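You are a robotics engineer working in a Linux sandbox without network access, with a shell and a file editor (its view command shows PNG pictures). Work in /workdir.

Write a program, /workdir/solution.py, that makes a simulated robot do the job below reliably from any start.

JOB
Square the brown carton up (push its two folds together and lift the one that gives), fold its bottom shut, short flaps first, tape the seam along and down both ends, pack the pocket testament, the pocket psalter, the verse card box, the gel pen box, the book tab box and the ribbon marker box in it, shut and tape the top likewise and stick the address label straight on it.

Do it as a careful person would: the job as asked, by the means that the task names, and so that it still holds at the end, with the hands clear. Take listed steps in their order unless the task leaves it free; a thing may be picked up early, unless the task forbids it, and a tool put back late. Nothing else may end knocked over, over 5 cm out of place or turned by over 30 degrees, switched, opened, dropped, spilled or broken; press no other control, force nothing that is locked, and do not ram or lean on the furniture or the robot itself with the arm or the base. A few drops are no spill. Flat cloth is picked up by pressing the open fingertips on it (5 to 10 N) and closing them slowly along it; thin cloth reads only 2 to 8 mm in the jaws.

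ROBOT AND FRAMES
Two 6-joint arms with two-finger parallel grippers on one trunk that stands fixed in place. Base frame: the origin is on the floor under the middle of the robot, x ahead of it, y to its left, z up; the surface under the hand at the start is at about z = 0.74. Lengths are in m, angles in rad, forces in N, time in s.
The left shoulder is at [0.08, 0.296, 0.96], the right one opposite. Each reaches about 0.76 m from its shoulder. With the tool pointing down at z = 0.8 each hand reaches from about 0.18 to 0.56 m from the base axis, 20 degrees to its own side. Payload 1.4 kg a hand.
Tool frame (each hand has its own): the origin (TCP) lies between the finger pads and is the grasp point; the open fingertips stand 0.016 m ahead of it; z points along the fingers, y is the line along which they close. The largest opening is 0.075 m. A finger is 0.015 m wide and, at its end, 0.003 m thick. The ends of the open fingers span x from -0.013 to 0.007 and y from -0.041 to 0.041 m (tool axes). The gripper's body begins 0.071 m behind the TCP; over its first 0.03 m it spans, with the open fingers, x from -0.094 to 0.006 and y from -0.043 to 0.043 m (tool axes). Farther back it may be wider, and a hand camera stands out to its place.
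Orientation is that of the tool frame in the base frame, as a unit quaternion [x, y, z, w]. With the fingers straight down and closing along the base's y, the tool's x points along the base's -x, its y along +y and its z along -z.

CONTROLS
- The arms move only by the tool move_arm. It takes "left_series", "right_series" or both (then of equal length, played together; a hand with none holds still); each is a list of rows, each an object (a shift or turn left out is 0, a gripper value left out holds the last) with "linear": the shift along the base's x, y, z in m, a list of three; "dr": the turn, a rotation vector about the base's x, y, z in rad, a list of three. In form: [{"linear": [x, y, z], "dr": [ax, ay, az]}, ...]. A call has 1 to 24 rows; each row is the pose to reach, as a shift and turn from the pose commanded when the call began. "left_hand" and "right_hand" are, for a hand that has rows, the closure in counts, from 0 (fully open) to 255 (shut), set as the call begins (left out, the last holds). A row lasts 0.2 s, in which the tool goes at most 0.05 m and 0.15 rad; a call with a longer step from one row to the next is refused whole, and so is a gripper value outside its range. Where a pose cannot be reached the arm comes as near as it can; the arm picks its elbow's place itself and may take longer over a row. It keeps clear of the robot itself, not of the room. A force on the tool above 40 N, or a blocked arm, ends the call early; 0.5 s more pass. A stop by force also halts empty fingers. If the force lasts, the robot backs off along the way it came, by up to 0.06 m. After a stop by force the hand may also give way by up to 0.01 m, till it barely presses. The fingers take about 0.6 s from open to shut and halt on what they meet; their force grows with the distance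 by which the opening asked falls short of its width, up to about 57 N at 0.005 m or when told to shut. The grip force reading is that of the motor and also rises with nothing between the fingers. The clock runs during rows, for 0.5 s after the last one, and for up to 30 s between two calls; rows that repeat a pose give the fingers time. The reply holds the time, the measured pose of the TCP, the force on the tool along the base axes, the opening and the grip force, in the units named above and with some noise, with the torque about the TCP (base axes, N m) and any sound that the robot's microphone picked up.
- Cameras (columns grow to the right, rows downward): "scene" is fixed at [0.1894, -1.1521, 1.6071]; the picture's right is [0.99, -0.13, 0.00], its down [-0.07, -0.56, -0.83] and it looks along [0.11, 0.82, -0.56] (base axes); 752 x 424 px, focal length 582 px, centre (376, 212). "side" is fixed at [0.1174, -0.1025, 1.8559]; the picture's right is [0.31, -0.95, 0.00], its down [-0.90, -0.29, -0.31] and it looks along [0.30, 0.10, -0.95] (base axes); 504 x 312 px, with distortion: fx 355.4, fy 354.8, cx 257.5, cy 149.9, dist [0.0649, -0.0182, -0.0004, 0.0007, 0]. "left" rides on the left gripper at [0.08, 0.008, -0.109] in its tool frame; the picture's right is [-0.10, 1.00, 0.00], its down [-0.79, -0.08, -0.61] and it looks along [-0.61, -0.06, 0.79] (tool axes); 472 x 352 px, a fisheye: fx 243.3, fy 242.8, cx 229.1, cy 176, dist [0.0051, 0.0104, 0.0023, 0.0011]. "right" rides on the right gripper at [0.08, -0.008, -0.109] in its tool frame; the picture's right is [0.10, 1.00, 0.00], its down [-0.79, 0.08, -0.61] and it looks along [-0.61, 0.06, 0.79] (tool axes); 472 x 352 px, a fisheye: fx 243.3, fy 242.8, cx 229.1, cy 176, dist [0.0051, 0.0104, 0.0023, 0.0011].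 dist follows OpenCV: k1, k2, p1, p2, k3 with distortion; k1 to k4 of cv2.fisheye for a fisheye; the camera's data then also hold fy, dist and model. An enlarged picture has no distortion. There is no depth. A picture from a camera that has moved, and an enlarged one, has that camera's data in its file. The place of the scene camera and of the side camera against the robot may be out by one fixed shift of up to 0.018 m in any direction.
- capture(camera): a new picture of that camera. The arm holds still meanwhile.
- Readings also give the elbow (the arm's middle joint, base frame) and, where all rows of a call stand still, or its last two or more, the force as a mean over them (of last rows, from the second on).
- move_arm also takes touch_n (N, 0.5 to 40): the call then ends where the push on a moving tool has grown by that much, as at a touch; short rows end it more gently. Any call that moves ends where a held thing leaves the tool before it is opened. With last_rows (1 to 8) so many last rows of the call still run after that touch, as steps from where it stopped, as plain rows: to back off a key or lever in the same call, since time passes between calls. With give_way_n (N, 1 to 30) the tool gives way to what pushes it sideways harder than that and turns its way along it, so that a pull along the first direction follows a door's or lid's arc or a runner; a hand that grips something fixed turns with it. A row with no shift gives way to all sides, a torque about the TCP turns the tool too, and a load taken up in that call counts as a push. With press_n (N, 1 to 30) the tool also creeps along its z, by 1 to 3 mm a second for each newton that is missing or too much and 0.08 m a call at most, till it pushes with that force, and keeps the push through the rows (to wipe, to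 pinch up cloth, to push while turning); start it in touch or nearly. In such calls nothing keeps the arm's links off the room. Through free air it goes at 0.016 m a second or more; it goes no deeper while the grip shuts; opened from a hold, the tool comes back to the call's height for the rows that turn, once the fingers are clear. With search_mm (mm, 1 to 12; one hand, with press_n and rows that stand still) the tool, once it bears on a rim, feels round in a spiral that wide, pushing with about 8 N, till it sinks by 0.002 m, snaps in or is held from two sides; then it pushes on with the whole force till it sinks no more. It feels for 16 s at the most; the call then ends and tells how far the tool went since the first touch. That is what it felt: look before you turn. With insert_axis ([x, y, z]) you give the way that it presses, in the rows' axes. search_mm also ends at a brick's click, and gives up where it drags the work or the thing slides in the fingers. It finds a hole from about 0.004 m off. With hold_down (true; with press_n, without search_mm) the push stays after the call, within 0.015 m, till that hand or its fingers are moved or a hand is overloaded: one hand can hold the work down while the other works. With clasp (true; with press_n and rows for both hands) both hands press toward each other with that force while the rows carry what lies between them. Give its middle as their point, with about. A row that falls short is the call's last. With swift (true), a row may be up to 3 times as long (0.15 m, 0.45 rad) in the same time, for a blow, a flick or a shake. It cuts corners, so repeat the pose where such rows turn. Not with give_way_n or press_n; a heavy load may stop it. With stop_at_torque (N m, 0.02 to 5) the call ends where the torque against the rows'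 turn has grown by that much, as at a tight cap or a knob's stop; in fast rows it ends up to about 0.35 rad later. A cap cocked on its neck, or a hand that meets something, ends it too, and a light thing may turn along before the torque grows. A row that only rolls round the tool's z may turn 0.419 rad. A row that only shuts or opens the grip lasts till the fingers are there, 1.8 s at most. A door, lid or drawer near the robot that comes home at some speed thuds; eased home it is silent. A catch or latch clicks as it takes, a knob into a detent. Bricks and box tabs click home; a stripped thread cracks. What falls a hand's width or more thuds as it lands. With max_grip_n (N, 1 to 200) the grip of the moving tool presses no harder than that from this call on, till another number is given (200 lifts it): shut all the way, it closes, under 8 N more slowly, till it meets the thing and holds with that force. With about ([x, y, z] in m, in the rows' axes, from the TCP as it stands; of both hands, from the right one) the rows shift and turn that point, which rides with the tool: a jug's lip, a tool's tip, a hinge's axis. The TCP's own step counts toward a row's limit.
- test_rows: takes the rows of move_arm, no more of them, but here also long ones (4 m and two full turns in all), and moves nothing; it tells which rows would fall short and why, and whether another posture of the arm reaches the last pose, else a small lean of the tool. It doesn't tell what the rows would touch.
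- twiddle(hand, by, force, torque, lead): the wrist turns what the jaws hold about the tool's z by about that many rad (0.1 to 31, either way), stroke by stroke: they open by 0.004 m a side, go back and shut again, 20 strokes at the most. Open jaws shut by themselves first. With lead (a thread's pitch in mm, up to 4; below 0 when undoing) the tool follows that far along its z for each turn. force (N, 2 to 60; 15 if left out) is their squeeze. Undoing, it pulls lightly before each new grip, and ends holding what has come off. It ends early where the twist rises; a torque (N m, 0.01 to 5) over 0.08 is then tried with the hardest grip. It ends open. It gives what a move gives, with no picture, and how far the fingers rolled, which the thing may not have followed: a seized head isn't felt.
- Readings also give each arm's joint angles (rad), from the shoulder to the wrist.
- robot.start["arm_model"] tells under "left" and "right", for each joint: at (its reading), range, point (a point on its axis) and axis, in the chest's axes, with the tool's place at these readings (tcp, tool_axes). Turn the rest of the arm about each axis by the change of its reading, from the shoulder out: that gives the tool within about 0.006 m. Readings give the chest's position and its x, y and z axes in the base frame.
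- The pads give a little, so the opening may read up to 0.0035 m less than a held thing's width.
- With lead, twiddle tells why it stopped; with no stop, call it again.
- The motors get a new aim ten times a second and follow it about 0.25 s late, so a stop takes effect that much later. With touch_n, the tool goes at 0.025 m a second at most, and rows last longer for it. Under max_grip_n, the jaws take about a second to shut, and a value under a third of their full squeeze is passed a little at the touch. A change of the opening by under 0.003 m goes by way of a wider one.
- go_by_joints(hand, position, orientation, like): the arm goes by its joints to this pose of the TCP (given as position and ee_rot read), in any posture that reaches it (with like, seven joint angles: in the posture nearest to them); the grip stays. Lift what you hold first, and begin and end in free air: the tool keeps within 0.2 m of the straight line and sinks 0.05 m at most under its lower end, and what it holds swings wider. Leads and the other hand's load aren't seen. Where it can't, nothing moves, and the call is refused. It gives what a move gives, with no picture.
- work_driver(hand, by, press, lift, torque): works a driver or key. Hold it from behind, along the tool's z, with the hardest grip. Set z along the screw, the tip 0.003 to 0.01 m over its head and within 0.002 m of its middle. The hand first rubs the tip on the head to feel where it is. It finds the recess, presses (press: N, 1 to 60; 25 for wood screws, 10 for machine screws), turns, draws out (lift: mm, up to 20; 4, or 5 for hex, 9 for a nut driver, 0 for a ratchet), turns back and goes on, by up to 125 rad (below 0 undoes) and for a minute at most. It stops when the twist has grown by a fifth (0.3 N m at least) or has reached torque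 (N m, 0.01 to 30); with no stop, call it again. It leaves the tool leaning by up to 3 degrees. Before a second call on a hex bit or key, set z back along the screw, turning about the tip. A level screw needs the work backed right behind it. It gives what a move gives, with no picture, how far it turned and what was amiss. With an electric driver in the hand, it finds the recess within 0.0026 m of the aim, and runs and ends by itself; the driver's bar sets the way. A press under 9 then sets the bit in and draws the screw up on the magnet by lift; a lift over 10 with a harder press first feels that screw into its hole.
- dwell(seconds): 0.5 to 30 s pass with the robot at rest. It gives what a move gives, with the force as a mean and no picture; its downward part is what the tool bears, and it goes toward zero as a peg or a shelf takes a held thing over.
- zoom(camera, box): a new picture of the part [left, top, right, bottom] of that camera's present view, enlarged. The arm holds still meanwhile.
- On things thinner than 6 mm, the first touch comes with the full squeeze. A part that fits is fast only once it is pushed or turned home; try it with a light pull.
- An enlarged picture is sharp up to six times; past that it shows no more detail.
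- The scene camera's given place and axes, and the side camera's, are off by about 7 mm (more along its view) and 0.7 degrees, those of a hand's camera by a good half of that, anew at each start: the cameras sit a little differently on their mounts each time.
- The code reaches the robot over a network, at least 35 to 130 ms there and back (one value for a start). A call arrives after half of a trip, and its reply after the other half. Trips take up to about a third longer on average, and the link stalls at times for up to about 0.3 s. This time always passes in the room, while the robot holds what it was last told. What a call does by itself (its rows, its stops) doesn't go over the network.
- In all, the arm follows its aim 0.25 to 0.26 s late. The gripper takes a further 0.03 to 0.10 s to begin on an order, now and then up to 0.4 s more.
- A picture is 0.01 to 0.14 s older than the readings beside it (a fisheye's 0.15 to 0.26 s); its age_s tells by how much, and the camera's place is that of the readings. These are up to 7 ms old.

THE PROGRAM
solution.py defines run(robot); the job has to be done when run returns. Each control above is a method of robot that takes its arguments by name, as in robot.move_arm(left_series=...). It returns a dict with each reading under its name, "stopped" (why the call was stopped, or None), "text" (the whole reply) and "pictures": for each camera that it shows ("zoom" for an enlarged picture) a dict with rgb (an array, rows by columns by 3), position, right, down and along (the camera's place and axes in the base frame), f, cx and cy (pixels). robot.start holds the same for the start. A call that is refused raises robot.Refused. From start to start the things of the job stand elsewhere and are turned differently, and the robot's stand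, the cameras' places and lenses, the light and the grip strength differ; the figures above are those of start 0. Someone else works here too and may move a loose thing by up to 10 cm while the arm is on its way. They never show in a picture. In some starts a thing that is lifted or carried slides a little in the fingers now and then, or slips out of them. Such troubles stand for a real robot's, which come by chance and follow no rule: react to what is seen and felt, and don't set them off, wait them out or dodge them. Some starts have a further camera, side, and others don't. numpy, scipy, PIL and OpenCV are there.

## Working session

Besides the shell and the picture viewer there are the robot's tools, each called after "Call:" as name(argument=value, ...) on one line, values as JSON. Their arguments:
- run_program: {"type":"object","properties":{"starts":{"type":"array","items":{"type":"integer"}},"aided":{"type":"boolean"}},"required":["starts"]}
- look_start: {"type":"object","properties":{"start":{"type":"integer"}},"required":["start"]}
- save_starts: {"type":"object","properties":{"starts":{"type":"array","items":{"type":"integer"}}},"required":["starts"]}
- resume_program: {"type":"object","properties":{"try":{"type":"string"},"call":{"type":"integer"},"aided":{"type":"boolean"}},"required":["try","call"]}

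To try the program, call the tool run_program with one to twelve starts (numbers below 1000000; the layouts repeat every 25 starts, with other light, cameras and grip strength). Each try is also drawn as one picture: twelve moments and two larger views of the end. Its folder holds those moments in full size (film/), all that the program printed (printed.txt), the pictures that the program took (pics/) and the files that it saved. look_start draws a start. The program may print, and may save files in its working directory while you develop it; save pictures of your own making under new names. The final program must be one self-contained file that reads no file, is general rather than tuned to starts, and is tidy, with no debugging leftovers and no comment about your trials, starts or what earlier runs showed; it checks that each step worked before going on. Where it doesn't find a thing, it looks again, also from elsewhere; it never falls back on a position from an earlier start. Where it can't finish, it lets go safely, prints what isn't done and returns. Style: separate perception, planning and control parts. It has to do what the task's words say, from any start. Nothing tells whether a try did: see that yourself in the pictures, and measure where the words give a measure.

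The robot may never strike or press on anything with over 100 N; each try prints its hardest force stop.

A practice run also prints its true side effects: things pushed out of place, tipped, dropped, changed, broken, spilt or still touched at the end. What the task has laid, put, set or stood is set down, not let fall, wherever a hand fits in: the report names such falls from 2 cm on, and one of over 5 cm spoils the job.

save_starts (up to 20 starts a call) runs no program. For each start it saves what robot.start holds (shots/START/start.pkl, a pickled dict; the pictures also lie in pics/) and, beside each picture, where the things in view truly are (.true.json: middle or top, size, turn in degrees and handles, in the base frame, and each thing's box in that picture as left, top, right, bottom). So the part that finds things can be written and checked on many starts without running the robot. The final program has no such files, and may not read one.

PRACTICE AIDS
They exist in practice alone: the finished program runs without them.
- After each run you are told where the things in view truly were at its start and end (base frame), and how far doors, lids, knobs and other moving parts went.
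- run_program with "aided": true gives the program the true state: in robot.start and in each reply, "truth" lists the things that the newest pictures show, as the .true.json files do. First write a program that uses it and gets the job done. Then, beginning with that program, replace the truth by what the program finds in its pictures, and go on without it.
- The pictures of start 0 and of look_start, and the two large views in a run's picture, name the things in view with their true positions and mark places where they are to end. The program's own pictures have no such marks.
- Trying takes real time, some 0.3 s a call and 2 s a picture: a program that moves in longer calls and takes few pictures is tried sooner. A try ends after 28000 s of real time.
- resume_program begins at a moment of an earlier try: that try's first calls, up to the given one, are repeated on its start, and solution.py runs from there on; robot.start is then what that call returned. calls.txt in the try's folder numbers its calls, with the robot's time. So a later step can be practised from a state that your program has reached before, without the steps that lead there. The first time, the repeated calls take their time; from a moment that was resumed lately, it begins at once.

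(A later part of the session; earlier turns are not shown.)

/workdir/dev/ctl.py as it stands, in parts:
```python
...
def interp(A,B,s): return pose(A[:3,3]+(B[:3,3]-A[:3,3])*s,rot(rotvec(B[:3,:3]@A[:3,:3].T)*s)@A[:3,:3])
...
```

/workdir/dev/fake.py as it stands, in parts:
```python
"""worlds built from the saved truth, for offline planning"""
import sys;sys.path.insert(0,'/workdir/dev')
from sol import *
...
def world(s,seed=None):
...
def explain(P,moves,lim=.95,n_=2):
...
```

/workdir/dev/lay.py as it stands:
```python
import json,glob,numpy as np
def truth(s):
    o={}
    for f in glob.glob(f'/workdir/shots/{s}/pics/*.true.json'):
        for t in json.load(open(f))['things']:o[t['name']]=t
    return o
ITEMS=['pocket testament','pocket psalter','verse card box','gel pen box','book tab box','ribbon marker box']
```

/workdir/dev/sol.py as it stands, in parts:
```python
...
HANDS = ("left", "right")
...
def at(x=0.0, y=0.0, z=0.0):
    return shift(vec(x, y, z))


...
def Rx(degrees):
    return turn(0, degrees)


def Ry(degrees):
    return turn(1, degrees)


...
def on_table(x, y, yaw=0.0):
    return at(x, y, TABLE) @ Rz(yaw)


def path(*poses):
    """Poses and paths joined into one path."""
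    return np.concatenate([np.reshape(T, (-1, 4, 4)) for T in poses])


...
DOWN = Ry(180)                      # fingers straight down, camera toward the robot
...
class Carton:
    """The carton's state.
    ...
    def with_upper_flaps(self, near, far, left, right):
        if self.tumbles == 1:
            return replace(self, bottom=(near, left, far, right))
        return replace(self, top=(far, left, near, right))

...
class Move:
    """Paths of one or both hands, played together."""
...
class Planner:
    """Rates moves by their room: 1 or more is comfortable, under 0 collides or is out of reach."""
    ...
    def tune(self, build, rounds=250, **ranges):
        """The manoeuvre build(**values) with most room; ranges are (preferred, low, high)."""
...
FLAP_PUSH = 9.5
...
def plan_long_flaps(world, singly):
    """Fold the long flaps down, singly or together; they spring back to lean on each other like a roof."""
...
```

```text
truly, at the start (base frame, m): brown carton middle [0.41, -0.04, 0.742], turned -73.0 degrees; pocket testament middle [0.405, 0.142, 0.752], turned -77.0 degrees; brown carton inside top [0.367, -0.053, 0.818], turned -73.0 degrees; pocket psalter middle [0.405, 0.254, 0.749], turned -41.0 degrees; verse card box middle [0.57, 0.083, 0.752], turned -150.0 degrees; gel pen box middle [0.637, 0.238, 0.751], turned -179.0 degrees; book tab box middle [0.508, 0.233, 0.75], turned -161.0 degrees; ribbon marker box middle [0.756, 0.249, 0.75], turned 159.0 degrees; address label middle [0.438, -0.534, 0.815], turned -85.0 degrees; brown carton front bottom flap middle [0.325, -0.065, 0.742], turned to 0.0 degrees (shut 90.0, open 0.0); brown carton left bottom flap middle [0.318, -0.031, 0.748], turned to 0.0 degrees (shut 90.0, open 0.0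); brown carton left wall middle [0.4, -0.006, 0.748], turned to 2.0 degrees (shut 90.0, open 0.0); brown carton back bottom flap middle [0.368, -0.209, 0.751], turned to 0.0 degrees (shut 90.0, open 0.0); brown carton back wall middle [0.453, -0.183, 0.751], turned to 178.0 degrees (shut 90.0, open 0.0); brown carton right bottom flap middle [0.382, -0.241, 0.744], turned to -0.0 degrees (shut 90.0, open 0.0); brown carton right wall middle [0.463, -0.217, 0.744], turned to 2.0 degrees (shut 90.0, open 0.0)
truly, at the end (base frame, m): brown carton middle [0.501, -0.044, 0.792], turned -95.0 degrees; pocket testament middle [0.388, -0.091, 0.759], turned 175.0 degrees; brown carton inside top [0.424, -0.036, 0.748], turned -95.0 degrees; pocket psalter middle [0.388, -0.098, 0.78], turned 177.0 degrees; verse card box middle [0.388, -0.096, 0.801], turned 175.0 degrees; gel pen box middle [0.462, -0.078, 0.758], turned 176.0 degrees; book tab box middle [0.456, -0.104, 0.799], turned 176.0 degrees; ribbon marker box middle [0.456, -0.09, 0.779], turned -4.0 degrees; address label middle [0.386, -0.034, 0.845], turned -5.0 degrees; brown carton right top flap middle [0.416, -0.113, 0.839], turned to 89.8 degrees (shut 90.0, open 0.0); brown carton back top flap middle [0.385, -0.039, 0.843], turned to 90.1 degrees (shut 90.0, open 0.0); brown carton left top flap middle [0.433, 0.034, 0.839], turned to 89.8 degrees (shut 90.0, open 0.0); brown carton right wall middle [0.413, -0.151, 0.792], turned to 87.5 degrees (shut 90.0, open 0.0); brown carton back wall middle [0.347, -0.035, 0.792], turned to 92.5 degrees (shut 90.0, open 0.0); brown carton left wall middle [0.435, 0.072, 0.792], turned to 87.5 degrees (shut 90.0, open 0.0); brown carton front top flap middle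 [0.463, -0.04, 0.843], turned to 90.1 degrees (shut 90.0, open 0.0)
truly, parts that move: brown carton front bottom flap turns from 90 (shut) to 0 (open) degrees: 0 at the start, 0 to 90.4 on the way, 90 at the end; brown carton left bottom flap turns from 90 (shut) to 0 (open) degrees: 0 at the start, 0 to 150.3 on the way, 89.7 at the end; brown carton left wall turns from 90 (shut) to 0 (open) degrees: 2 at the start, 2 to 111.9 on the way, 87.5 at the end; brown carton back bottom flap turns from 90 (shut) to 0 (open) degrees: 0 at the start, 0 to 90.4 on the way, 90 at the end; brown carton back wall turns from 90 (shut) to 0 (open) degrees: 178 at the start, 45 to 178 on the way, 92.5 at the end; brown carton right bottom flap turns from 90 (shut) to 0 (open) degrees: -0 at the start, -0 to 154.2 on the way, 89.7 at the end; brown carton right wall turns from 90 (shut) to 0 (open) degrees: 2 at the start, 2 to 135.1 on the way, 87.5 at the end; brown carton left top flap turns from 90 (shut) to 0 (open) degrees: 0 at the start, 0 to 149.3 on the way, 89.8 at the end

start 455: the program ran to its end; ended at 1588 s after 712 calls; force stops 1, the hardest at 67 N; side effects: none; picture: runs/100_start455/film.png
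truly, at the start (base frame, m): brown carton middle [0.386, -0.017, 0.742], turned -73.0 degrees; pocket testament middle [0.305, 0.236, 0.752], turned 109.0 degrees; brown carton inside top [0.344, -0.03, 0.818], turned -73.0 degrees; pocket psalter middle [0.368, 0.346, 0.749], turned 87.0 degrees; verse card box middle [0.472, 0.22, 0.752], turned 89.0 degrees; gel pen box middle [0.569, 0.245, 0.751], turned 179.0 degrees; book tab box middle [0.476, 0.352, 0.75], turned -49.0 degrees; ribbon marker box middle [0.678, 0.293, 0.75], turned -34.0 degrees; address label middle [0.355, -0.492, 0.815], turned -87.0 degrees; brown carton left bottom flap middle [0.295, -0.008, 0.748], turned to 0.0 degrees (shut 90.0, open 0.0); brown carton front bottom flap middle [0.301, -0.043, 0.742], turned to 0.0 degrees (shut 90.0, open 0.0); brown carton back bottom flap middle [0.346, -0.186, 0.751], turned to 0.0 degrees (shut 90.0, open 0.0); brown carton left wall middle [0.376, 0.017, 0.748], turned to 2.0 degrees (shut 90.0, open 0.0); brown carton back wall middle [0.431, -0.16, 0.751], turned to 178.0 degrees (shut 90.0, open 0.0); brown carton left top flap middle [0.457, 0.042, 0.748], turned to 0.0 degrees (shut 90.0, open 0.0); brown carton front top flap middle [0.471, 0.009, 0.742], turned to 0.0 degrees (shut 90.0, open 0.0)
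truly, at the end (base frame, m): brown carton middle [0.487, -0.025, 0.792], turned -94.0 degrees; pocket testament middle [0.374, -0.079, 0.759], turned -3.0 degrees; brown carton inside top [0.41, -0.02, 0.748], turned -94.0 degrees; pocket psalter middle [0.376, -0.081, 0.78], turned -3.0 degrees; verse card box middle [0.375, -0.078, 0.801], turned -4.0 degrees; gel pen box middle [0.443, -0.056, 0.758], turned 176.0 degrees; book tab box middle [0.441, -0.092, 0.799], turned 176.0 degrees; ribbon marker box middle [0.443, -0.079, 0.779], turned 177.0 degrees; address label middle [0.369, -0.017, 0.845], turned -4.0 degrees; brown carton right top flap middle [0.403, -0.097, 0.839], turned to 90.0 degrees (shut 90.0, open 0.0); brown carton left top flap middle [0.416, 0.05, 0.839], turned to 90.0 degrees (shut 90.0, open 0.0); brown carton back top flap middle [0.371, -0.024, 0.843], turned to 90.3 degrees (shut 90.0, open 0.0); brown carton right wall middle [0.402, -0.135, 0.792], turned to 87.5 degrees (shut 90.0, open 0.0); brown carton back wall middle [0.333, -0.022, 0.792], turned to 92.5 degrees (shut 90.0, open 0.0); brown carton left wall middle [0.417, 0.088, 0.792], turned to 87.5 degrees (shut 90.0, open 0.0); brown carton front top flap middle [0.448, -0.023, 0.843], turned to 90.1 degrees (shut 90.0, open 0.0)
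truly, parts that move: brown carton left bottom flap turns from 90 (shut) to 0 (open) degrees: 0 at the start, 0 to 149.8 on the way, 89.7 at the end; brown carton front bottom flap turns from 90 (shut) to 0 (open) degrees: 0 at the start, 0 to 90.4 on the way, 90 at the end; brown carton back bottom flap turns from 90 (shut) to 0 (open) degrees: 0 at the start, 0 to 90.4 on the way, 90 at the end; brown carton left wall turns from 90 (shut) to 0 (open) degrees: 2 at the start, 2 to 117.3 on the way, 87.5 at the end; brown carton back wall turns from 90 (shut) to 0 (open) degrees: 178 at the start, 45 to 178 on the way, 92.5 at the end; brown carton left top flap turns from 90 (shut) to 0 (open) degrees: 0 at the start, 0 to 149.7 on the way, 90 at the end; brown carton front top flap turns from 90 (shut) to 0 (open) degrees: 0 at the start, -1.7 to 90.4 on the way, 90.1 at the end; brown carton back top flap turns from 90 (shut) to 0 (open) degrees: 0 at the start, 0 to 90.8 on the way, 90.3 at the end

start 457: the program ran to its end; ended at 1530 s after 701 calls; force stops 0; side effects: none; picture: runs/100_start457/film.png
truly, at the start (base frame, m): brown carton middle [0.483, 0.02, 0.742], turned -89.0 degrees; pocket testament middle [0.31, 0.23, 0.752], turned 82.0 degrees; brown carton inside top [0.438, 0.019, 0.818], turned -89.0 degrees; pocket psalter middle [0.364, 0.319, 0.749], turned -77.0 degrees; verse card box middle [0.48, 0.187, 0.752], turned -83.0 degrees; gel pen box middle [0.599, 0.347, 0.751], turned 80.0 degrees; book tab box middle [0.582, 0.251, 0.75], turned -31.0 degrees; ribbon marker box middle [0.731, 0.211, 0.75], turned 131.0 degrees; address label middle [0.439, -0.492, 0.815], turned -87.0 degrees; brown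 carton back bottom flap middle [0.396, -0.131, 0.751], turned to 0.0 degrees (shut 90.0, open 0.0); brown carton right bottom flap middle [0.4, -0.167, 0.744], turned to -0.0 degrees (shut 90.0, open 0.0); brown carton front bottom flap middle [0.394, 0.018, 0.742], turned to 0.0 degrees (shut 90.0, open 0.0); brown carton back wall middle [0.485, -0.13, 0.751], turned to 178.0 degrees (shut 90.0, open 0.0); brown carton left bottom flap middle [0.398, 0.054, 0.748], turned to 0.0 degrees (shut 90.0, open 0.0); brown carton left wall middle [0.483, 0.055, 0.748], turned to 2.0 degrees (shut 90.0, open 0.0); red tape gun middle [0.438, -0.319, 0.769], turned -2.0 degrees
truly, at the end (base frame, m): brown carton middle [0.508, -0.015, 0.792], turned -92.0 degrees; pocket testament middle [0.392, -0.072, 0.759], turned 4.0 degrees; brown carton inside top [0.432, -0.012, 0.748], turned -92.0 degrees; pocket psalter middle [0.396, -0.075, 0.78], turned 178.0 degrees; verse card box middle [0.396, -0.069, 0.801], turned 179.0 degrees; gel pen box middle [0.463, -0.052, 0.758], turned 0.0 degrees; book tab box middle [0.461, -0.074, 0.799], turned 179.0 degrees; ribbon marker box middle [0.463, -0.067, 0.779], turned 0.0 degrees; address label middle [0.39, -0.01, 0.845], turned -2.0 degrees; brown carton right top flap middle [0.427, -0.089, 0.839], turned to 89.9 degrees (shut 90.0, open 0.0); brown carton back top flap middle [0.393, -0.017, 0.843], turned to 90.2 degrees (shut 90.0, open 0.0); brown carton left top flap middle [0.436, 0.059, 0.838], turned to 91.7 degrees (shut 90.0, open 0.0); brown carton right wall middle [0.427, -0.127, 0.792], turned to 87.4 degrees (shut 90.0, open 0.0); brown carton back wall middle [0.355, -0.015, 0.792], turned to 92.6 degrees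 (shut 90.0, open 0.0); brown carton front top flap middle [0.47, -0.013, 0.843], turned to 90.1 degrees (shut 90.0, open 0.0); brown carton left wall middle [0.436, 0.097, 0.792], turned to 87.4 degrees (shut 90.0, open 0.0)
truly, parts that move: brown carton back bottom flap turns from 90 (shut) to 0 (open) degrees: 0 at the start, -0.8 to 90.4 on the way, 90 at the end; brown carton right bottom flap turns from 90 (shut) to 0 (open) degrees: -0 at the start, -0 to 154.4 on the way, 89.7 at the end; brown carton front bottom flap turns from 90 (shut) to 0 (open) degrees: 0 at the start, -1 to 90.4 on the way, 90 at the end; brown carton back wall turns from 90 (shut) to 0 (open) degrees: 178 at the start, 45 to 178 on the way, 92.6 at the end; brown carton left bottom flap turns from 90 (shut) to 0 (open) degrees: 0 at the start, 0 to 151.1 on the way, 89.7 at the end; brown carton left wall turns from 90 (shut) to 0 (open) degrees: 2 at the start, 2 to 135.1 on the way, 87.4 at the end; brown carton left top flap turns from 90 (shut) to 0 (open) degrees: 0 at the start, 0 to 154.8 on the way, 91.7 at the end; brown carton front top flap turns from 90 (shut) to 0 (open) degrees: 0 at the start, -1.1 to 90.4 on the way, 90.1 at the end
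```

```bash
cd /workdir; W=130 tools/sum 100 | cut -c1-150
```

```text
452 step 14 call 523 1115s cpu 83 tape the top
  x14: the right hand has missed its contact
  x14: tape the top: the tape does not hold the flaps
  x2   14: there is no room for the hands
  x14: tape the top: stopped in row 18 (right hand): the force on the tool passed its limit at 46 N (the readings are from after the stop
  x14: tape the top: stopped in row 18 (right hand): the force on the tool passed its limit at 57 N (the readings are from after the stop
  x14: FAIL gave up
  x14: put the tape gun back: stopped in row 8 (right hand): the force on the tool passed its limit at 48 N (the readings are from after 
  x14: put the tape gun back: stopped in row 4 (right hand): the held thing left the tool; the commanded pose is now the measured one
  x14: put the tape gun back: there is no room for the hands
455 step 18 call 712 1588s cpu 111 end
  x7: pack the goods: stopped in row 7 (left hand): the force on the tool passed its limit at 67 N (the readings are from after the stop
457 step 18 call 701 1530s cpu 108 end
460 step 18 call 701 1508s cpu 98 end
461 step 18 call 696 1500s cpu 104 end
462 step 18 call 701 1543s cpu 99 end
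  x9: pack the goods: the pocket psalter is no longer where it was
466 step 4 call 212 470s cpu 45 tape the bottom
  x3: fold the bottom: a flap still stands up
  x2   4: the right hand has missed its contact
  x4: tape the bottom: no tape is seen on: left end, seam
  x4: tape the bottom: the carton stands over the table's edge
  x4: tape the bottom: there is no room for the hands
  x4: FAIL gave up
468 step 18 call 704 1555s cpu 95 end
470 step 18 call 702 1518s cpu 105 end
472 step 18 call 797 1723s cpu 112 end
  x7: pack the goods: stopped in row 1 (left hand): the held thing left the tool; the commanded pose is now the measured one
  x14: the right hand has missed its contact
  x14: tape the top: no tape is seen on: seam
473 step 18 call 718 1592s cpu 140 end
474 step 18 call 714 1532s cpu 113 end
```

```bash
cd /workdir; W=175 tools/lg 466 100 'step 3' 'gave up' | grep -v 'plan look\|plan stand\|plan show\|strip_end\.\(round\|near\|meet\|set\|off\|up\)' | head -75
```

```text
== step 3 call 146 307s cpu 36 fold the bottom
 plan short_flaps 1.31 .0s pin_x=.028 pin_lean=25 
 *154 stayed True q .81@1 0s
 #155 short_flaps.fold l:e[2 -5 5] F[0 2 4] r:e[0 5 4] F[1 0 4] | c[.317,-.056,.866] y-91.0 t90 lb=113 rb=112
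 #157 short_flaps.bend l:e[2 -12 4] F[0 0 4] r:e[1 8 3] F[-3 -2 2] | c[.316,-.054,.866] y-91.0 t90 lb=150 rb=156
 #158 short_flaps.out l:e[0 0 0] F[-7 5 -4] r:e[1 -1 -1] F[-6 -1 -3] | c[.316,-.053,.866] y-91.0 t90
 plan long_flaps .86 1.5s near_pitch=42.2 near_lean=46 far_pitch=2.78 far_lean=55.2 free:arms[0]=.86
 #161 long_flaps.lower l:e[-1 0 1] F[0 0 4] r:e[-6 5 21] F[-8 -2 7] | c[.317,-.051,.867] y-91.0 t90
 #162 long_flaps.fold l:e[0 0 1] F[-1 1 2] r:e[-2 5 9] F[4 0 3] | c[.376,-.045,.866] y-101.0 t90 bb=87
 #163 long_flaps.press l:e[0 -2 1] F[0 0 2] r:e[-1 9 13] F[1 0 8] | c[.378,-.046,.866] y-101.0 t90
 #164 long_flaps.free l:e[0 -1 -2] F[1 1 -3] r:e[-1 1 -3] F[1 0 -2] | c[.378,-.044,.866] y-101.0 t90 bb=52
 *170 carton 468,-63,-9 t1 w89 3/50/86/83 true 1,-2,2 t1 w89 2/52/89/92 q .77 .60 .70 .76 .71 2s
fold the bottom: a flap still stands up
 plan carry 1.63 .0s x=.412 y=-.069 yaw=3.19 margin=.0261 nearer=0 spread=.052 left_dip=38 right_dip=28 left_cone=34 right_cone=34 cone_gain=0 ease=0 
 plan carry 1.63 .0s x=.412 y=-.069 yaw=3.19 margin=.0261 nearer=0 spread=.052 left_dip=38 right_dip=28 left_cone=34 right_cone=34 cone_gain=0 ease=0 
 *182 stayed True q .44@2 0s
 #183 carry.near l:e[-1 1 2] F[0 1 2] r:e[-2 0 0] F[-2 -1 4] | c[.378,-.044,.866] y-101.0 t90
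 #184 carry.clasp l:e[8 7 -3] F[-2 11 3] r:e[7 -8 -3] F[-2 -11 -2] | c[.38,-.046,.866] y-10.0 t90
 #185 carry.turn l:e[6 8 -9] F[3 11 -4] r:e[9 -6 -6] F[2 -6 -5] | c[.324,-.066,.873] y-88.0 t91
 #186 carry.land l:e[7 7 -3] F[-4 13 6] r:e[8 -6 0] F[0 -10 5] | c[.324,-.067,.866] y-89.0 t90
 #187 carry.free l:e[0 0 1] F[3 -2 -4] r:e[1 0 -1] F[1 2 -3] | c[.323,-.067,.866] y-89.0 t90 bb=52
 *196 carton 415,-71,2 t1 w91 3/50/86/83 true 1,-2,0 t1 w91 2/52/89/92 q .77 .77 .77 .77 .44 .44 2s
 plan long_flaps 1.10 .0s near_pitch=3 near_lean=46 far_pitch=32 far_lean=52 
 #202 long_flaps.lower l:e[0 0 1] F[-1 2 2] | c[.293,-.065,.862] y-88.0 t88 fb=-39
 #204 long_flaps.fold l:e[9 -24 36] F[-5 10 20] | c[.302,-.074,.864] y-86.0 t89 fb=-75 lb=99 rb=102
 #205 long_flaps.press l:e[21 -36 52] F[-4 7 22] | c[.302,-.075,.864] y-86.0 t89 fb=-76 lb=102 rb=106
 #206 long_flaps.free l:e[-1 0 -1] F[-1 2 -3] r:e[1 -1 -1] F[-3 1 -3] | c[.306,-.073,.866] y-86.0 t90 bb=54 fb=-43
 *212 carton 406,-76,4 t1 w89 48/48/89/89 true 9,-5,0 t1 w88 -43/54/89/92 q .62 .64 .56 .63 .56 2s
== step 4 call 212 470s cpu 45 tape the bottom
 *215 gun tilt 0/0 home 0,-4,-1 true 0,-7,0 q .81 0s
 plan take_gun 1.71 .0s pitch=20 rear=66 slide=0 lag=1 
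 *218 stayed True q .74@1 0s
 #219 take_gun.lower r:e[1 -1 0] F[0 1 2] | c[.306,-.073,.866] y-86.0 t90 fb=-43
 #220 None r:e[1 0 0] F[0 1 0] w=.0219 | c[.306,-.073,.866] y-86.0 t90 fb=-43
 #222 take_gun.swivel r:e[-8 -1 -21] F[-5 0 -2] ROLL[241 -364 -160] t-4 d[-5 6 4]T70 | c[.306,-.073,.866] y-86.0 t90 bb=54 fb=-43
 #223 None r:e[-7 -1 -21] F[-1 0 -2] w=.022 ROLL[242 -363 -160] t-4 d[-5 6 4]T70 | c[.306,-.073,.866] y-86.0 t90 bb=54 fb=-43
 #224 take_gun.lift r:e[-7 1 -23] F[-1 0 -7] ROLL[228 -356 -121] t-3 d[-5 5 2]T73 | c[.306,-.073,.866] y-86.0 t90 bb=54 fb=-43
 *231 hold 149 8 -14 true [8. -1. 3.] tilt 87/93 yaw 101/103.0 q .54@12 .52@10 .71 0s
 plan tack 1.06 .0s hold_y=.08 hold_lean=40 start_y=0 run_tilt=45 
 *235 stayed False q .52@10 0s
 *242 carton 401,-72,4 t1 w88 91/47/83/84 true 5,-1,0 t1 w88 -43/54/89/92 q .69 1s
 plan tack 1.05 .1s hold_y=.08 hold_lean=40 start_y=0 run_tilt=45 
 #244 tack.hold l:e[21 -21 22] F[-3 2 21] ROLL[12 -281 30] t39 d[-7 2 -5]T90 | c[.316,-.073,.866] y-86.0 t90 fb=-43
 #246 tack.near r:e[-4 -4 -16] F[3 -1 0] ROLL[4 -2 60] t44 d[-10 2 -4]T90 | c[.317,-.073,.866] y-86.0 t90 fb=-43
 #247 tack.touch r:e[0 1 1] F[3 -1 3] ROLL[9 0 14] t45 d[-10 3 -4]T90 | c[.317,-.073,.866] y-86.0 t90 fb=-43
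 #248 tack.press r:e[8 9 28] F[2 1 9] ROLL[10 -3 9] t45 d[-9 4 0]T90 | c[.319,-.073,.866] y-86.0 t90 fb=-43 lb=94
 #249 tack.roll 0 r:e[10 10 31] F[0 -2 6] ROLL[12 0 8] t45 d[-10 5 1]T90 | c[.32,-.073,.866] y-86.0 t91 fb=-43 lb=95
 #250 tack.roll 1 r:e[-5 1 -6] F[-4 3 -6] ROLL[-17 -65 -39] t39 d[-9 5 -4]T96 | c[.322,-.073,.866] y-86.0 t91 fb=-43 lb=106
the right hand has missed its contact
 #252 None r:e[-4 1 -6] F[-3 3 -5] w=.022 ROLL[-16 -65 -39] t39 d[-9 5 -4]T96 | c[.322,-.073,.866] y-86.0 t91 fb=-43 lb=106
 *264 carton 402,-60,5 t1 w88 91/93/90/85 true 5,1,1 t1 w88 -43/54/89/92 q .70 .69 .70 .70 .70 .71 2s
 *271 hold 151 4 -14 true [5. . 2.] tilt 89/90 yaw 98/97.0 q .63@6 .66@2 .65 0s
 plan strip .64 6.5s hold_y=.08 hold_yaw=-55 hold_lean=73 tilt=13 run_tilt=45.1 press:arms[0]=.64 roll 0:arms[0]=.64
 *275 stayed False q .26@3 0s
 *282 carton 402,-60,5 t1 w88 91/93/84/85 true 5,1,0 t1 w88 -43/54/89/92 q .70 1s
 plan strip .65 6.9s hold_y=.08 hold_yaw=-55 hold_lean=73 tilt=13 run_tilt=44.5 press:arms[0]=.65 roll 0:arms[0]=.65
 #284 strip.hold l:e[30 -32 59] F[-3 5 21] ROLL[8 -276 29] t39 d[-4 0 -3]T89 | c[.301,-.071,.866] y-79.0 t90 bb=54 fb=-43 lb=109
 #286 strip.near r:e[-9 -6 -15] F[0 0 -2] ROLL[2 151 -42] t14 d[-17 -1 0]T93 | c[.335,-.063,.87] y-61.0 t90 bb=44 fb=-43 lb=111 lw=87
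 #287 strip.meet r:e[-9 18 -7] F[-2 5 -4] ROLL[0 138 -44] t15 d[-21 3 0]T94 | c[.327,-.067,.869] y-63.0 t90 bb=50 fb=-43 ft=10 lb=111 lw=87
 #288 strip.set r:e[-8 28 -1] F[-2 1 -6] ROLL[-1 127 -47] t12 d[-21 4 0]T95 | c[.315,-.069,.869] y-69.0 t89 bb=50 fb=-42 lb=112 lw=87
 #289 strip.up r:e[-8 32 -1] F[-4 2 -9] ROLL[0 124 -11] t13 d[-22 6 0]T95 | c[.31,-.071,.869] y-7.0 t89 bb=50 fb=-42 lb=112 lw=87
 #290 strip.crest r:e[-6 3 -14] F[2 7 1] ROLL[7 125 26] t16 d[-19 3 0]T93 | c[.31,-.07,.869] y-7.0 t89 bb=50 fb=-42 lb=112 lw=87
 #291 strip.touch r:e[-4 -2 -10] F[2 4 2] ROLL[-3 95 2] t11 d[-18 2 0]T95 | c[.31,-.07,.869] y-7.0 t89 bb=48 fb=-42 lb=112 lw=87
 #292 strip.press r:e[8 6 9] F[4 4 2] ROLL[-11 73 -22] t8 d[-14 3 2]T96 | c[.308,-.071,.869] y-7.0 t89 bb=56 fb=-42 ft=14 lb=129 lw=87
the right hand has missed its contact
 #294 None r:e[8 6 9] F[1 1 -1] w=.022 ROLL[-11 73 -22] t8 d[-14 3 2]T96 | c[.308,-.071,.869] y-7.0 t89 bb=57 fb=-42 ft=14 lb=129 lw=87
 *307 carton 409,-37,20 t1 w87 90/93/66/71 true 5,1,0 t1 w87 -42/43/92/92 q .63 .65 .62 .63 .63 .71 3s
 *307 bare_parts {'left end','seam'} q l=0 s=.286 0s
tape the bottom: no tape is seen on: left end,seam
 #309 None r:e[3 -10 -9] F[-1 3 -6] w=.022 ROLL[-81 -286 29] t38 d[5 5 -8]T86 | c[.319,-.061,.866] y-7.0 t90 bb=43 fb=-42 lw=87
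 *319 hold 146 -7 -11 true [2. -1. .] tilt 86/86 yaw 103/103.0 q .50@7 .55@14 .54 0s
 plan strip .20 8.7s hold_y=.076 hold_yaw=-43.9 hold_lean=66.7 tilt=9.53 run_tilt=45.6 hold:l.free[1]=.20(cam/stand) press:arms[0]=.26
 *323 stayed False q .33@7 0s
 *330 carton 408,-33,24 t1 w87 91/94/78/72 true 4,2,1 t1 w87 -42/44/89/92 q .62 1s
 plan strip .06 12.4s hold_y=.08 hold_yaw=-52.3 hold_lean=66.6 tilt=13 run_tilt=44.6 press:arms[0]=.06 roll 0:arms[0]=.06
```

```bash
cd /workdir; sed -n '/^def plan_short_flaps/,/^def plan_long_flaps/p' src/52_plan_carton.py; grep -n 'FLAP_PUSH =\|FLAP_PUSH,' src/52_plan_carton.py | head -2; W=175 tools/lg 466 100 'step 2' 'step 3' | grep 'carton' | tail -2; ls runs/100_start466 | grep -v see_ | head; ls runs/100_start466/film | head -30; for d in runs/099_start* runs/100_start*; do echo -n "${d:14} "; grep -h -m2 'long_flaps.lower\|plan long_flaps' $d/log.txt | sed 's/|.*//; s/.*far_pitch/fp/; s/free:.*//; s/.*lower//' | tr -d '\n'; echo; done
```

```text
def plan_short_flaps(world):
    """Fold the short flaps in.

    A short flap stays level only if it is bent far into the carton. Over the goods there is no
    room for that, so there the right one is pinned down until the near flap covers it.
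    """
    work = dict(ignore=("carton", "packed"))
    left, right = (partial(on_short_flap, world, hand) for hand in HANDS)
    fold, bend, back = np.linspace(-5, 108, 10), np.linspace(117, OVERFOLD, 5), [130, 110, 90, 90]
    out = at(z=[0, 0, 0, 0.105])

    def build(pin_x, pin_lean):
        moves = {"hover": Move({"left": at(y=0.03) @ left(0), "right": at(y=-0.03) @ right(0)},
                               opening=dict.fromkeys(HANDS, 0.0)),
                 "fold": Move({"left": left(fold, 3.5), "right": right(fold, 3.5)}, 0.01, **work)}
        if not world.packed:
            return {**moves,
                    "bend": Move({"left": left(bend, 3.5), "right": right(bend, 3.5)}, 0.012, 25, **work),
                    "out": Move({"left": out @ left(back), "right": out @ right(back)}, 0.03, **work)}
        pin = partial(right, x=pin_x, radius=0.055, attitude=Rx(pin_lean) @ Ry(-5) @ Rz(90))
        return {**moves,
                "bend": Move({"left": left(bend, 3.5)}, 0.012, 25, **work),
                "out": Move({"left": out @ left(back), "right": at(z=[0, 0, 0.04, 0.08]) @ right([80, 55, 55, 55])},
                            0.03, **work),
                "turn": Move({"right": at(z=[0.08, 0]) @ pin(52)}, **work),
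                "pin": Move({"right": pin([70, 90, 109, 109], [0, 2, 3, 15])}, 0.012, **work),
                "unpin": Move({"right": at(z=[0.01, 0.06, 0.125]) @ pin(109)}, 0.02, **work)}

    return Planner(world).tune(build, 30, pin_x=(0.028, 0.02, 0.04), pin_lean=(25, 12, 38))


def on_long_flap(world, hand, alone, y, attitude, angle, force=0.0):
    """The left fingers on the near long flap, or the right ones on the far one.

    Two fingertips that face each other leave the empty carton in place. A lone one would slide
    down its flap, so there a slanted flank bears on the free edge until the tip takes over.
    """
    s, angle, middle = SIDE[hand], np.asarray(angle, float), world.carton.middle
    along, out = vec(s * sin(angle), 0, cos(angle)), vec(-s * cos(angle), 0, sin(angle))
    tip, steep = (FLAP - 0.019) * along + 0.004 * out, angle
    if alone:
        flank = unit(rotate(attitude, FLANKS[hand]) * (1, 0, 1))
        overlap = np.interp(angle, [0, 25], [0.032, 0.022])[..., None]
        tip = FLAP * along - overlap * flank + vec(-s * 0.004, 0, 0.003)
        tip += out * np.maximum(0.003 - (tip * out).sum(-1, keepdims=True), 0)
        steep = np.maximum(np.degrees(np.arccos(flank[..., 2])) - 8, angle)
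    push = vec(s * cos(steep), 0, -sin(steep)) * (np.clip(angle / 18, 0, 1) * force)[..., None]
    tool = middle @ at(-s * HALF_WIDTH, y, LONG_HINGE) @ shift(tip) @ attitude @ FROM_TIP
    return world.arms[hand].pressing(tool, rotate(middle, push))


def plan_long_flaps(world, singly):
9:FLAP_PUSH = 9.5
 *146 carton 409,-58,-1 t1 w92 0/0/0/0 true 2,-1,0 t1 w92 0/0/0/-0 q .81 .25 .52 .24 .10 .12 3s
calls.txt
film
film.png
log.txt
pics
printed.txt
snap00.pkl
snap01.pkl
snap02.pkl
snap03.pkl
00_0s.png
01_29s.png
02_68s.png
03_92s.png
04_149s.png
05_192s.png
06_272s.png
07_342s.png
08_475s.png
09_594s.png
10_800s.png
11_847s.png
426 fp=1.65 far_lean=60  l:e[0 0 1] F[0 1 1] r:e[ 0 -1 -3] F[10  3  1]  
428 fp=-2.99 far_lean=52.7  l:e[-1 -1  0] F[0 1 3] r:e[ 0 -1 -2] F[9 0 2]  
430 fp=1.29 far_lean=53.6  l:e[-1  0  0] F[-1  2  2] r:e[ 0  0 -2] F[8 0 1]  
431 fp=-2.6 far_lean=53.3  l:e[0 1 0] F[-2  0  2] r:e[-1 -1 -1] F[9 0 1]  
434 fp=-2.31 far_lean=57.3 hover:r.joint[0]=0.89[ 13  52 -52  80 -56  12]  l:e[0 1 1] F[0 1 4] r:e[-1 -1 -2] F[10  1  1]  
436 fp=5.31 far_lean=59.5  l:e[-2  1  1] F[-1  0  4] r:e[ 0 -1 -2] F[12  3  2]  
439 fp=-1.2 far_lean=51.4  l:e[-1  0  0] F[0 0 3] r:e[-1 -1 -1] F[11  3  2]  
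440 fp=-0.0496 far_lean=59.5  l:e[-1  0  0] F[0 0 4] r:e[ 0 -1 -3] F[10  4  0]  
442 fp=4.74 far_lean=50.5  l:e[ 0  1 -1] F[ 0 -2  1] r:e[ 0  0 -2] F[10  3  1]  
444 fp=1.76 far_lean=55.3  l:e[-1  1  0] F[0 1 3] r:e[ 0  0 -2] F[8 0 1]  
447 fp=0.131 far_lean=53.7  l:e[-1  2  1] F[0 0 3] r:e[0 0 0] F[5 1 2]  
449 fp=1.39 far_lean=52.2  l:e[-1  0  1] F[0 1 3] r:e[ 0 -1 -2] F[11  2  1]  
452 fp=2.34 far_lean=54  l:e[-1  1  0] F[0 0 3] r:e[ 1 -1 -3] F[7 1 2]  
455 fp=2.1 far_lean=51.9  l:e[-1  1 -2] F[ 2 -3  2] r:e[ 0 -1 -1] F[12  2  2]  
457 fp=1.73 far_lean=58.6  l:e[-2 -1  0] F[-1  0  3] r:e[1 0 0] F[3 0 2]  
460 fp=-1.26 far_lean=60  l:e[0 0 0] F[-1  0  2] r:e[ 0  0 -3] F[10  1  1]  
461 fp=5.82 far_lean=52.2  l:e[0 1 0] F[-2 -1  3] r:e[ 0  0 -3] F[12  4  2]  
462 fp=0.325 far_lean=53.8  l:e[-1  1  0] F[0 0 1] r:e[ 0 -1 -1] F[8 2 2]  
466 fp=2.78 far_lean=55.2  l:e[-1  0  1] F[0 0 4] r:e[-6  5 21] F[-8 -2  7]  
468 fp=-0.603 far_lean=63.4  l:e[-1  0  0] F[-1  1  3] r:e[ 0  0 -1] F[8 0 1]  
470 fp=2.77 far_lean=52.2  l:e[0 3 0] F[0 0 3] r:e[ 1  0 -2] F[10  2  2]  
472 fp=7.87 far_lean=63.9  l:e[-1  0  1] F[-1  1  4] r:e[ 0 -1  2] F[6 0 2]  
473 fp=0.216 far_lean=55.9  l:e[0 2 0] F[-1  1  2] r:e[-1  0 -1] F[4 0 1]  
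474 fp=2.13 far_lean=49.6  l:e[-2  0  0] F[0 0 3] r:e[-1 -1  0] F[7 1 2]  
```

```bash
cd /workdir; sed -n '/^class Planner/,/def descend/p' src/50_planning.py; sed -n 196,204p runs/100_start466/calls.txt; grep -n -A4 '\*196' runs/100_start466/log.txt | cut -c1-220
```

```text
class Planner:
    """Rates moves by their room: 1 or more is comfortable, under 0 collides or is out of reach."""

    JOINT_ROOM, FREE_ROOM, WORK_ROOM, ARM_ROOM, SELF_ROOM = 0.1, 0.02, 0.008, 0.05, 0.02
    random = np.random.default_rng(0)       # shared, so that a second try gets another plan

    def __init__(self, world):
        self.world = world
        self.obstacles = world.obstacles()
        self.loads = {hand: filling_balls(world.load.get(hand, ())) for hand in HANDS}
        self.tools = {hand: world.tool(hand) for hand in HANDS}

    def rooms(self, move, tools, opening):
        """The room of each pose (columns) in each respect (rows)."""
        near = [s for name, group in self.obstacles.items() for s in group
                if name in move.touch and name not in move.ignore]
        far = [s for name, group in self.obstacles.items() for s in group
               if name not in move.touch + move.ignore]
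        rows, true, nominal = [], [], []
        for hand, arm in self.world.arms.items():
            poses = path(move.paths.get(hand, tools[hand]))
            q, joint_room = arm.posture(poses)
            load, load_radii = self.loads[hand]
            balls = np.concatenate([arm.balls(q, opening[hand]), place(poses, load)], 1)
            radii = np.r_[BALL_RADIUS, load_radii]
            true += [balls, radii]
            nominal += [arm.balls(q, opening[hand], true=False), BALL_RADIUS]
            if hand in move.paths:
                held = np.arange(len(BALL_RADIUS), len(radii))
                whole, body, limb, tool = ((balls[:, part], radii[part]) for part in (
                    np.r_[MOVING_BALLS, held], BODY_BALLS, LIMB_BALLS, np.r_[TOOL_BALLS, held]))
                free = np.c_[gaps(*whole, far + STAND), gaps(*nominal[-2:], STAND)[:, MOVING_BALLS]]
                rows += [joint_room / self.JOINT_ROOM, free.min(-1) / self.FREE_ROOM,
                         gaps(*body, near).min(-1) / self.WORK_ROOM,
                         ball_gaps(*limb, *tool) / self.SELF_ROOM]
        return np.array(rows + [np.minimum(ball_gaps(*true), ball_gaps(*nominal)) / self.ARM_ROOM])

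    def clearance(self, hand, tool):
        """How far the arm and its load are from the nearest thing."""
        return self.rooms(Move({hand: tool}), self.tools, self.world.opening)[1, 0] * self.FREE_ROOM

    def rate(self, moves):
        """The least room of a manoeuvre, and a cost that sums up what is lacking."""
        tools, opening = dict(self.tools), dict(self.world.opening)
        least = []
        for move in moves.values():
            opening.update(move.opening)
            least += list(self.rooms(move, tools, opening).min(1))
            tools.update({hand: path(poses)[-1] for hand, poses in move.paths.items()})
        return min(least), (np.maximum(1 - np.array(least), 0) ** 2).sum()

    def descend(self, rate, starts, spread, low, high, rounds):
196 426.5 s zoom
197 432.8 s move_arm
198 434.1 s move_arm
199 439.5 s move_arm
200 440.5 s move_arm
201 444.3 s move_arm
202 445.5 s move_arm
203 450.9 s move_arm
204 452.5 s move_arm
61:  *196 find_carton 415,-71,2 t1 w91 3/50/86/83 true 1,-2,0 t1 w91 2/52/89/92 q 0.77 0.77 0.77 0.77 0.44 0.44 2s
62- plan long_flaps 1.10 0.0s near_pitch=3 near_lean=46 far_pitch=32 far_lean=52 
63-  #202 long_flaps.lower l:e[0 0 1] F[-1  2  2]  | carton[0.293, -0.065, 0.862] y-88.0 t88 fb=-39
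64-  #204 long_flaps.fold l:e[  9 -24  36] F[-5 10 20]  | carton[0.302, -0.074, 0.864] y-86.0 t89 fb=-75 lb=99 rb=102
65-  #205 long_flaps.press l:e[ 21 -36  52] F[-4  7 22]  | carton[0.302, -0.075, 0.864] y-86.0 t89 fb=-76 lb=102 rb=106
```

```bash
cd /workdir; tools/ed <<'E'
cut('52','def plan_long_flaps',None,'''def plan_long_flaps(world, alone):
    """Fold the long flaps down; they spring back to lean on each other like a roof.

    alone: the hands that fold a standing flap while the other hand holds the carton down.
    """
    work = dict(ignore=("carton", "packed"))
    near_y, far_y = (-0.004, -0.041) if alone else (0.004, -0.004)
    near_flap, far_flap = (partial(on_long_flap, world, hand, hand in alone) for hand in HANDS)

    def build(start, near_pitch, near_lean, far_pitch, far_lean):
        def hands(angle, force=0.0, lift=0.0):
            pitch = np.maximum(near_pitch, np.interp(angle, [45, 72, 90], [0, 18, 42]))
            near = near_flap(near_y, Rx(-near_lean) @ Ry(-pitch) @ DOWN, angle, force)
            far = far_flap(far_y, Rx(far_lean) @ Ry(-far_pitch) @ DOWN, angle, force)
            return {"left": at(z=lift) @ near, "right": at(z=lift) @ far}

        return {"hover": Move(hands(start, lift=0.045), opening=dict.fromkeys(HANDS, 0.0)),
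                "lower": Move(hands(start), 0.015, **(work if alone else {})),
                "fold": Move(hands(np.linspace(0, 90, 11), FLAP_PUSH), 0.008, **work),
                "press": Move(hands(90, FLAP_PUSH + 5), 0.008, 20, **work),
                "free": Move(hands([75, 60, 45, 35, 35], lift=[0, 0, 0, 0.01, 0.06]), 0.015, **work)}

    return Planner(world).tune(build, 150, start=(-14, -30, -14), near_lean=(46, 38, 54), far_lean=(52, 42, 66),
                               near_pitch=(3, -3, 9) if "left" in alone else (42, 38, 50),
                               far_pitch=(32, 26, 38) if "right" in alone else (-12, -20, 16))
''')
sub('70','''        singly = bool(world.packed) or near_up != far_up
        first, second = reversed(HANDS) if near_up and not far_up else HANDS
''','''        first, second = reversed(HANDS) if near_up and not far_up else HANDS
        alone = {"left", second} if world.packed or near_up != far_up else ()
''')
sub('70','''plan_long_flaps(world, singly).moves.values()
            if singly:''','''plan_long_flaps(world, alone).moves.values()
            if alone:''')
E
tools/build; grep -n '^HANDS' dev/sol.py; cat > /tmp/g.py <<'E'
import sys;sys.path.insert(0,'/workdir/dev')
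from sol import *
import fake
W=fake.world(11,11)
for x,y in ((.385,-.05),(.41,-.058),(.40,.02),(.415,.02),(.43,.03),(.45,-.08),(.465,-.1)):
    W.carton=Carton(on_table(x,y,np.interp(y,[-.12,-.05,.03],[1,4,8.5])),1,90).with_upper_flaps(0,0,86,86)
    W.items={};W.gun=W.feeder=None
    for al in ((),{'left'},set(HANDS))[:3 if x==.385 else 1]:
        p=plan_long_flaps(W,al)
        print(x,y,len(al),'%.2f'%p.room,np.round(list(p.values.values())),re.sub(r'\[[^\]]*\]=','=',fake.explain(Planner(W),p.moves,1,4)))
E
tools/py /tmp/g.py
```

```text
20:HANDS = ("left", "right")
0.385 -0.05 0 0.66 [-24.  45.  62.  43.   3.] hover:r.joint=0.93[ 12  53 -51  72 -62  23] lower:l.free=0.92(finger/carton) lower:r.free=0.66(body/carton) free:arms=0.86
0.385 -0.05 1 1.12 [-14.  47.  56.   4.   6.] 
0.385 -0.05 2 1.12 [-14.  46.  52.   3.  32.] 
0.41 -0.058 0 0.32 [-21.  45.  44.  44.  14.] hover:r.joint=0.87[ 14  48 -52  70 -40  28] lower:l.free=0.82(finger/carton) lower:r.free=0.32(body/carton) free:arms=0.84
0.4 0.02 0 0.33 [-26.  45.  66.  43.   8.] hover:r.joint=0.88[ 19  56 -52  52 -61  40] hover:r.free=0.96(body/carton) lower:l.free=0.96(finger/carton) lower:r.free=0.33(body/carton)
0.415 0.02 0 -0.11 [-14.  45.  51.  47.  16.] hover:r.joint=0.47[ 22  54 -58  62 -43  38] lower:l.free=0.58(finger/carton) lower:r.free=-0.11(body/carton) free:arms=0.84
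0.43 0.03 0 -0.05 [-29.  45.  66.  41.  14.] hover:r.joint=0.48[ 19  61 -58  46 -57  47] hover:r.free=0.69(body/carton) lower:l.free=0.98(finger/carton) lower:r.free=-0.05(body/carton)
0.45 -0.08 0 -0.06 [-30.  46.  62.  44.  15.] hover:r.joint=0.87[  7  55 -52  57 -58  34] hover:r.free=0.99(body/carton) lower:r.free=-0.06(body/carton) free:arms=0.85
0.465 -0.1 0 -0.48 [-14.  47.  60.  48.  16.] hover:r.joint=0.97[  5  53 -51  59 -56  32] lower:l.free=0.59(finger/carton) lower:r.free=-0.48(body/carton) free:arms=0.85
```

```bash
cd /workdir; tools/ed <<'E'
sub('52','''    near_y, far_y = (-0.004, -0.041) if alone else (0.004, -0.004)
''','')
sub('52','''    def build(start, near_pitch, near_lean, far_pitch, far_lean):
''','''    def build(start, y, near_pitch, near_lean, far_pitch, far_lean):
        near_y, far_y = (-0.004, -0.041) if alone else (y + 0.004, y - 0.004)

''')
sub('52','''tune(build, 150, start=(-14, -30, -14), near_lean=(46, 38, 54), far_lean=(52, 42, 66),
''','''tune(build, start=(-14, -28, -14), y=(0, -0.065, 0),
                               near_lean=(46, 38, 54), far_lean=(52, 42, 66),
''')
E
tools/build; sed -i 's/np.round(list(p.values.values()))/np.round(np.array(list(p.values.values()))*[1,1000,1,1,1,1])/' /tmp/g.py; tools/py /tmp/g.py; sed -n '/^BALL\|^FINGER\|^def covering/,/^class Arm/p' src/20_arm.py | head -50
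```

```text
0.385 -0.05 0 0.70 [-21. -23.  46.  62.  44.   3.] hover:r.joint=0.89[  9  53 -52  77 -63  18] lower:l.free=0.82(finger/carton) lower:r.free=0.70(body/carton) free:arms=0.86
0.385 -0.05 1 1.09 [-17. -36.  46.  42.   2.  16.] 
0.385 -0.05 2 1.12 [-14.   0.  46.  52.   3.  32.] 
0.41 -0.058 0 0.37 [-23. -24.  46.  48.  44.  13.] hover:r.joint=0.91[ 11  49 -51  71 -45  25] lower:l.free=0.88(finger/carton) lower:r.free=0.37(finger/carton) free:arms=0.84
0.4 0.02 0 0.20 [-23. -23.  44.  49.  44.  16.] hover:r.joint=0.91[ 20  50 -51  61 -43  34] lower:l.free=0.92(finger/carton) lower:r.free=0.20(finger/carton) free:arms=0.84
0.415 0.02 0 0.44 [-23. -36.  44.  66.  44.  10.] hover:r.joint=0.79[ 15  57 -53  55 -62  37] lower:l.free=0.92(finger/carton) lower:r.free=0.44(finger/carton) free:arms=0.85
0.43 0.03 0 0.38 [-23. -50.  51.  66.  44.  14.] hover:r.joint=0.74[ 14  58 -54  50 -61  40] lower:l.free=0.90(finger/carton) lower:r.free=0.38(finger/carton) free:arms=0.85
0.45 -0.08 0 0.48 [-26. -51.  46.  65.  43.  15.] hover:r.joint=0.93[  1  55 -51  61 -64  27] lower:l.free=0.97(finger/carton) lower:r.free=0.48(finger/carton) free:arms=0.85
0.465 -0.1 0 0.27 [-26. -39.  48.  66.  43.  16.] hover:r.joint=0.76[  0  57 -53  59 -64  30] lower:l.free=0.98(finger/carton) lower:r.free=0.27(finger/carton) free:arms=0.85
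BALL_LINK, BALL_CENTRE, BALL_RADIUS, BALL_FINGER = arm_spheres()
MOVING_BALLS = np.flatnonzero(BALL_LINK > 0)
BODY_BALLS = np.flatnonzero((BALL_LINK > 0) & ((BALL_FINGER == 0) | (BALL_CENTRE[:, 2] < -0.03)))
LIMB_BALLS = np.flatnonzero(BALL_LINK <= 2)[:-1]
TOOL_BALLS = np.flatnonzero(BALL_LINK == 6)[3:]


class Arm:
```

```bash
cd /workdir; tools/ed <<'E'
cut('52','    def build(start, y, near_pitch',None,'''    def build(berth, y, near_pitch, near_lean, far_pitch, far_lean):
        near_y, far_y = (-0.004, -0.041) if alone else (y + 0.004, y - 0.004)

        def hands(angle, force=0.0, lift=0.0, apart=0.0):
            pitch = np.maximum(near_pitch, np.interp(angle, [45, 72, 90], [0, 18, 42]))
            near = near_flap(near_y, Rx(-near_lean) @ Ry(-pitch) @ DOWN, angle, force)
            far = far_flap(far_y, Rx(far_lean) @ Ry(-far_pitch) @ DOWN, angle, force)
            return {"left": at(-apart, 0, lift) @ near, "right": at(apart, 0, lift) @ far}

        return {"hover": Move(hands(-14, 0, 0.045 - berth, berth), opening=dict.fromkeys(HANDS, 0.0)),
                "lower": Move(hands(-14, apart=berth), 0.015, **(work if alone else {})),
                "fold": Move(hands(np.linspace(0, 90, 11), FLAP_PUSH), 0.008, **work),
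                "press": Move(hands(90, FLAP_PUSH + 5), 0.008, 20, **work),
                "free": Move(hands([75, 60, 45, 35, 35], lift=[0, 0, 0, 0.01, 0.06]), 0.015, **work)}

    return Planner(world).tune(build, berth=(0, 0, 0.025), y=(0, -0.065, 0),
                               near_lean=(46, 38, 54), far_lean=(52, 42, 66),
                               near_pitch=(3, -3, 9) if "left" in alone else (42, 38, 50),
                               far_pitch=(32, 26, 38) if "right" in alone else (-12, -20, 16))
'''.replace('berth','gap'))
E
tools/build; sed -i 's/\[1,1000,1,1,1,1\]/[1000,1000,1,1,1,1]/' /tmp/g.py; tools/py /tmp/g.py
```

```text
0.385 -0.05 0 0.85 [11.  0. 46. 65. 42.  1.] hover:r.joint=0.92[ 11  55 -51  72 -66  21] lower:l.free=0.98(finger/carton) lower:r.free=0.85(body/carton) free:arms=0.86
0.385 -0.05 1 1.09 [  0. -36.  46.  42.   2.  16.] 
0.385 -0.05 2 1.12 [ 0.  0. 46. 52.  3. 32.] 
0.41 -0.058 0 0.84 [ 17. -21.  47.  59.  42.   9.] hover:r.joint=0.97[  8  54 -51  67 -58  25] lower:r.free=0.84(body/carton) free:arms=0.85
0.4 0.02 0 0.74 [ 20. -22.  46.  56.  41.  14.] lower:r.free=0.74(body/carton) free:arms=0.84
0.415 0.02 0 0.74 [ 24. -24.  44.  58.  42.  16.] hover:r.joint=0.96[ 17  55 -51  51 -51  38] lower:r.free=0.74(body/carton) free:arms=0.84
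0.43 0.03 0 0.78 [ 22. -38.  46.  65.  42.  16.] hover:r.joint=0.99[ 15  58 -50  43 -58  43] lower:r.free=0.78(finger/carton) free:arms=0.84
0.45 -0.08 0 0.66 [ 19. -37.  46.  66.  42.  14.] hover:r.joint=0.66[  2  59 -55  60 -64  29] lower:r.free=0.74(finger/carton) free:arms=0.85
0.465 -0.1 0 0.50 [ 19. -29.  49.  66.  40.  16.] hover:r.joint=0.76[  1  59 -53  55 -64  32] hover:r.free=0.89(finger/carton) lower:r.free=0.50(body/carton) free:arms=0.84
```

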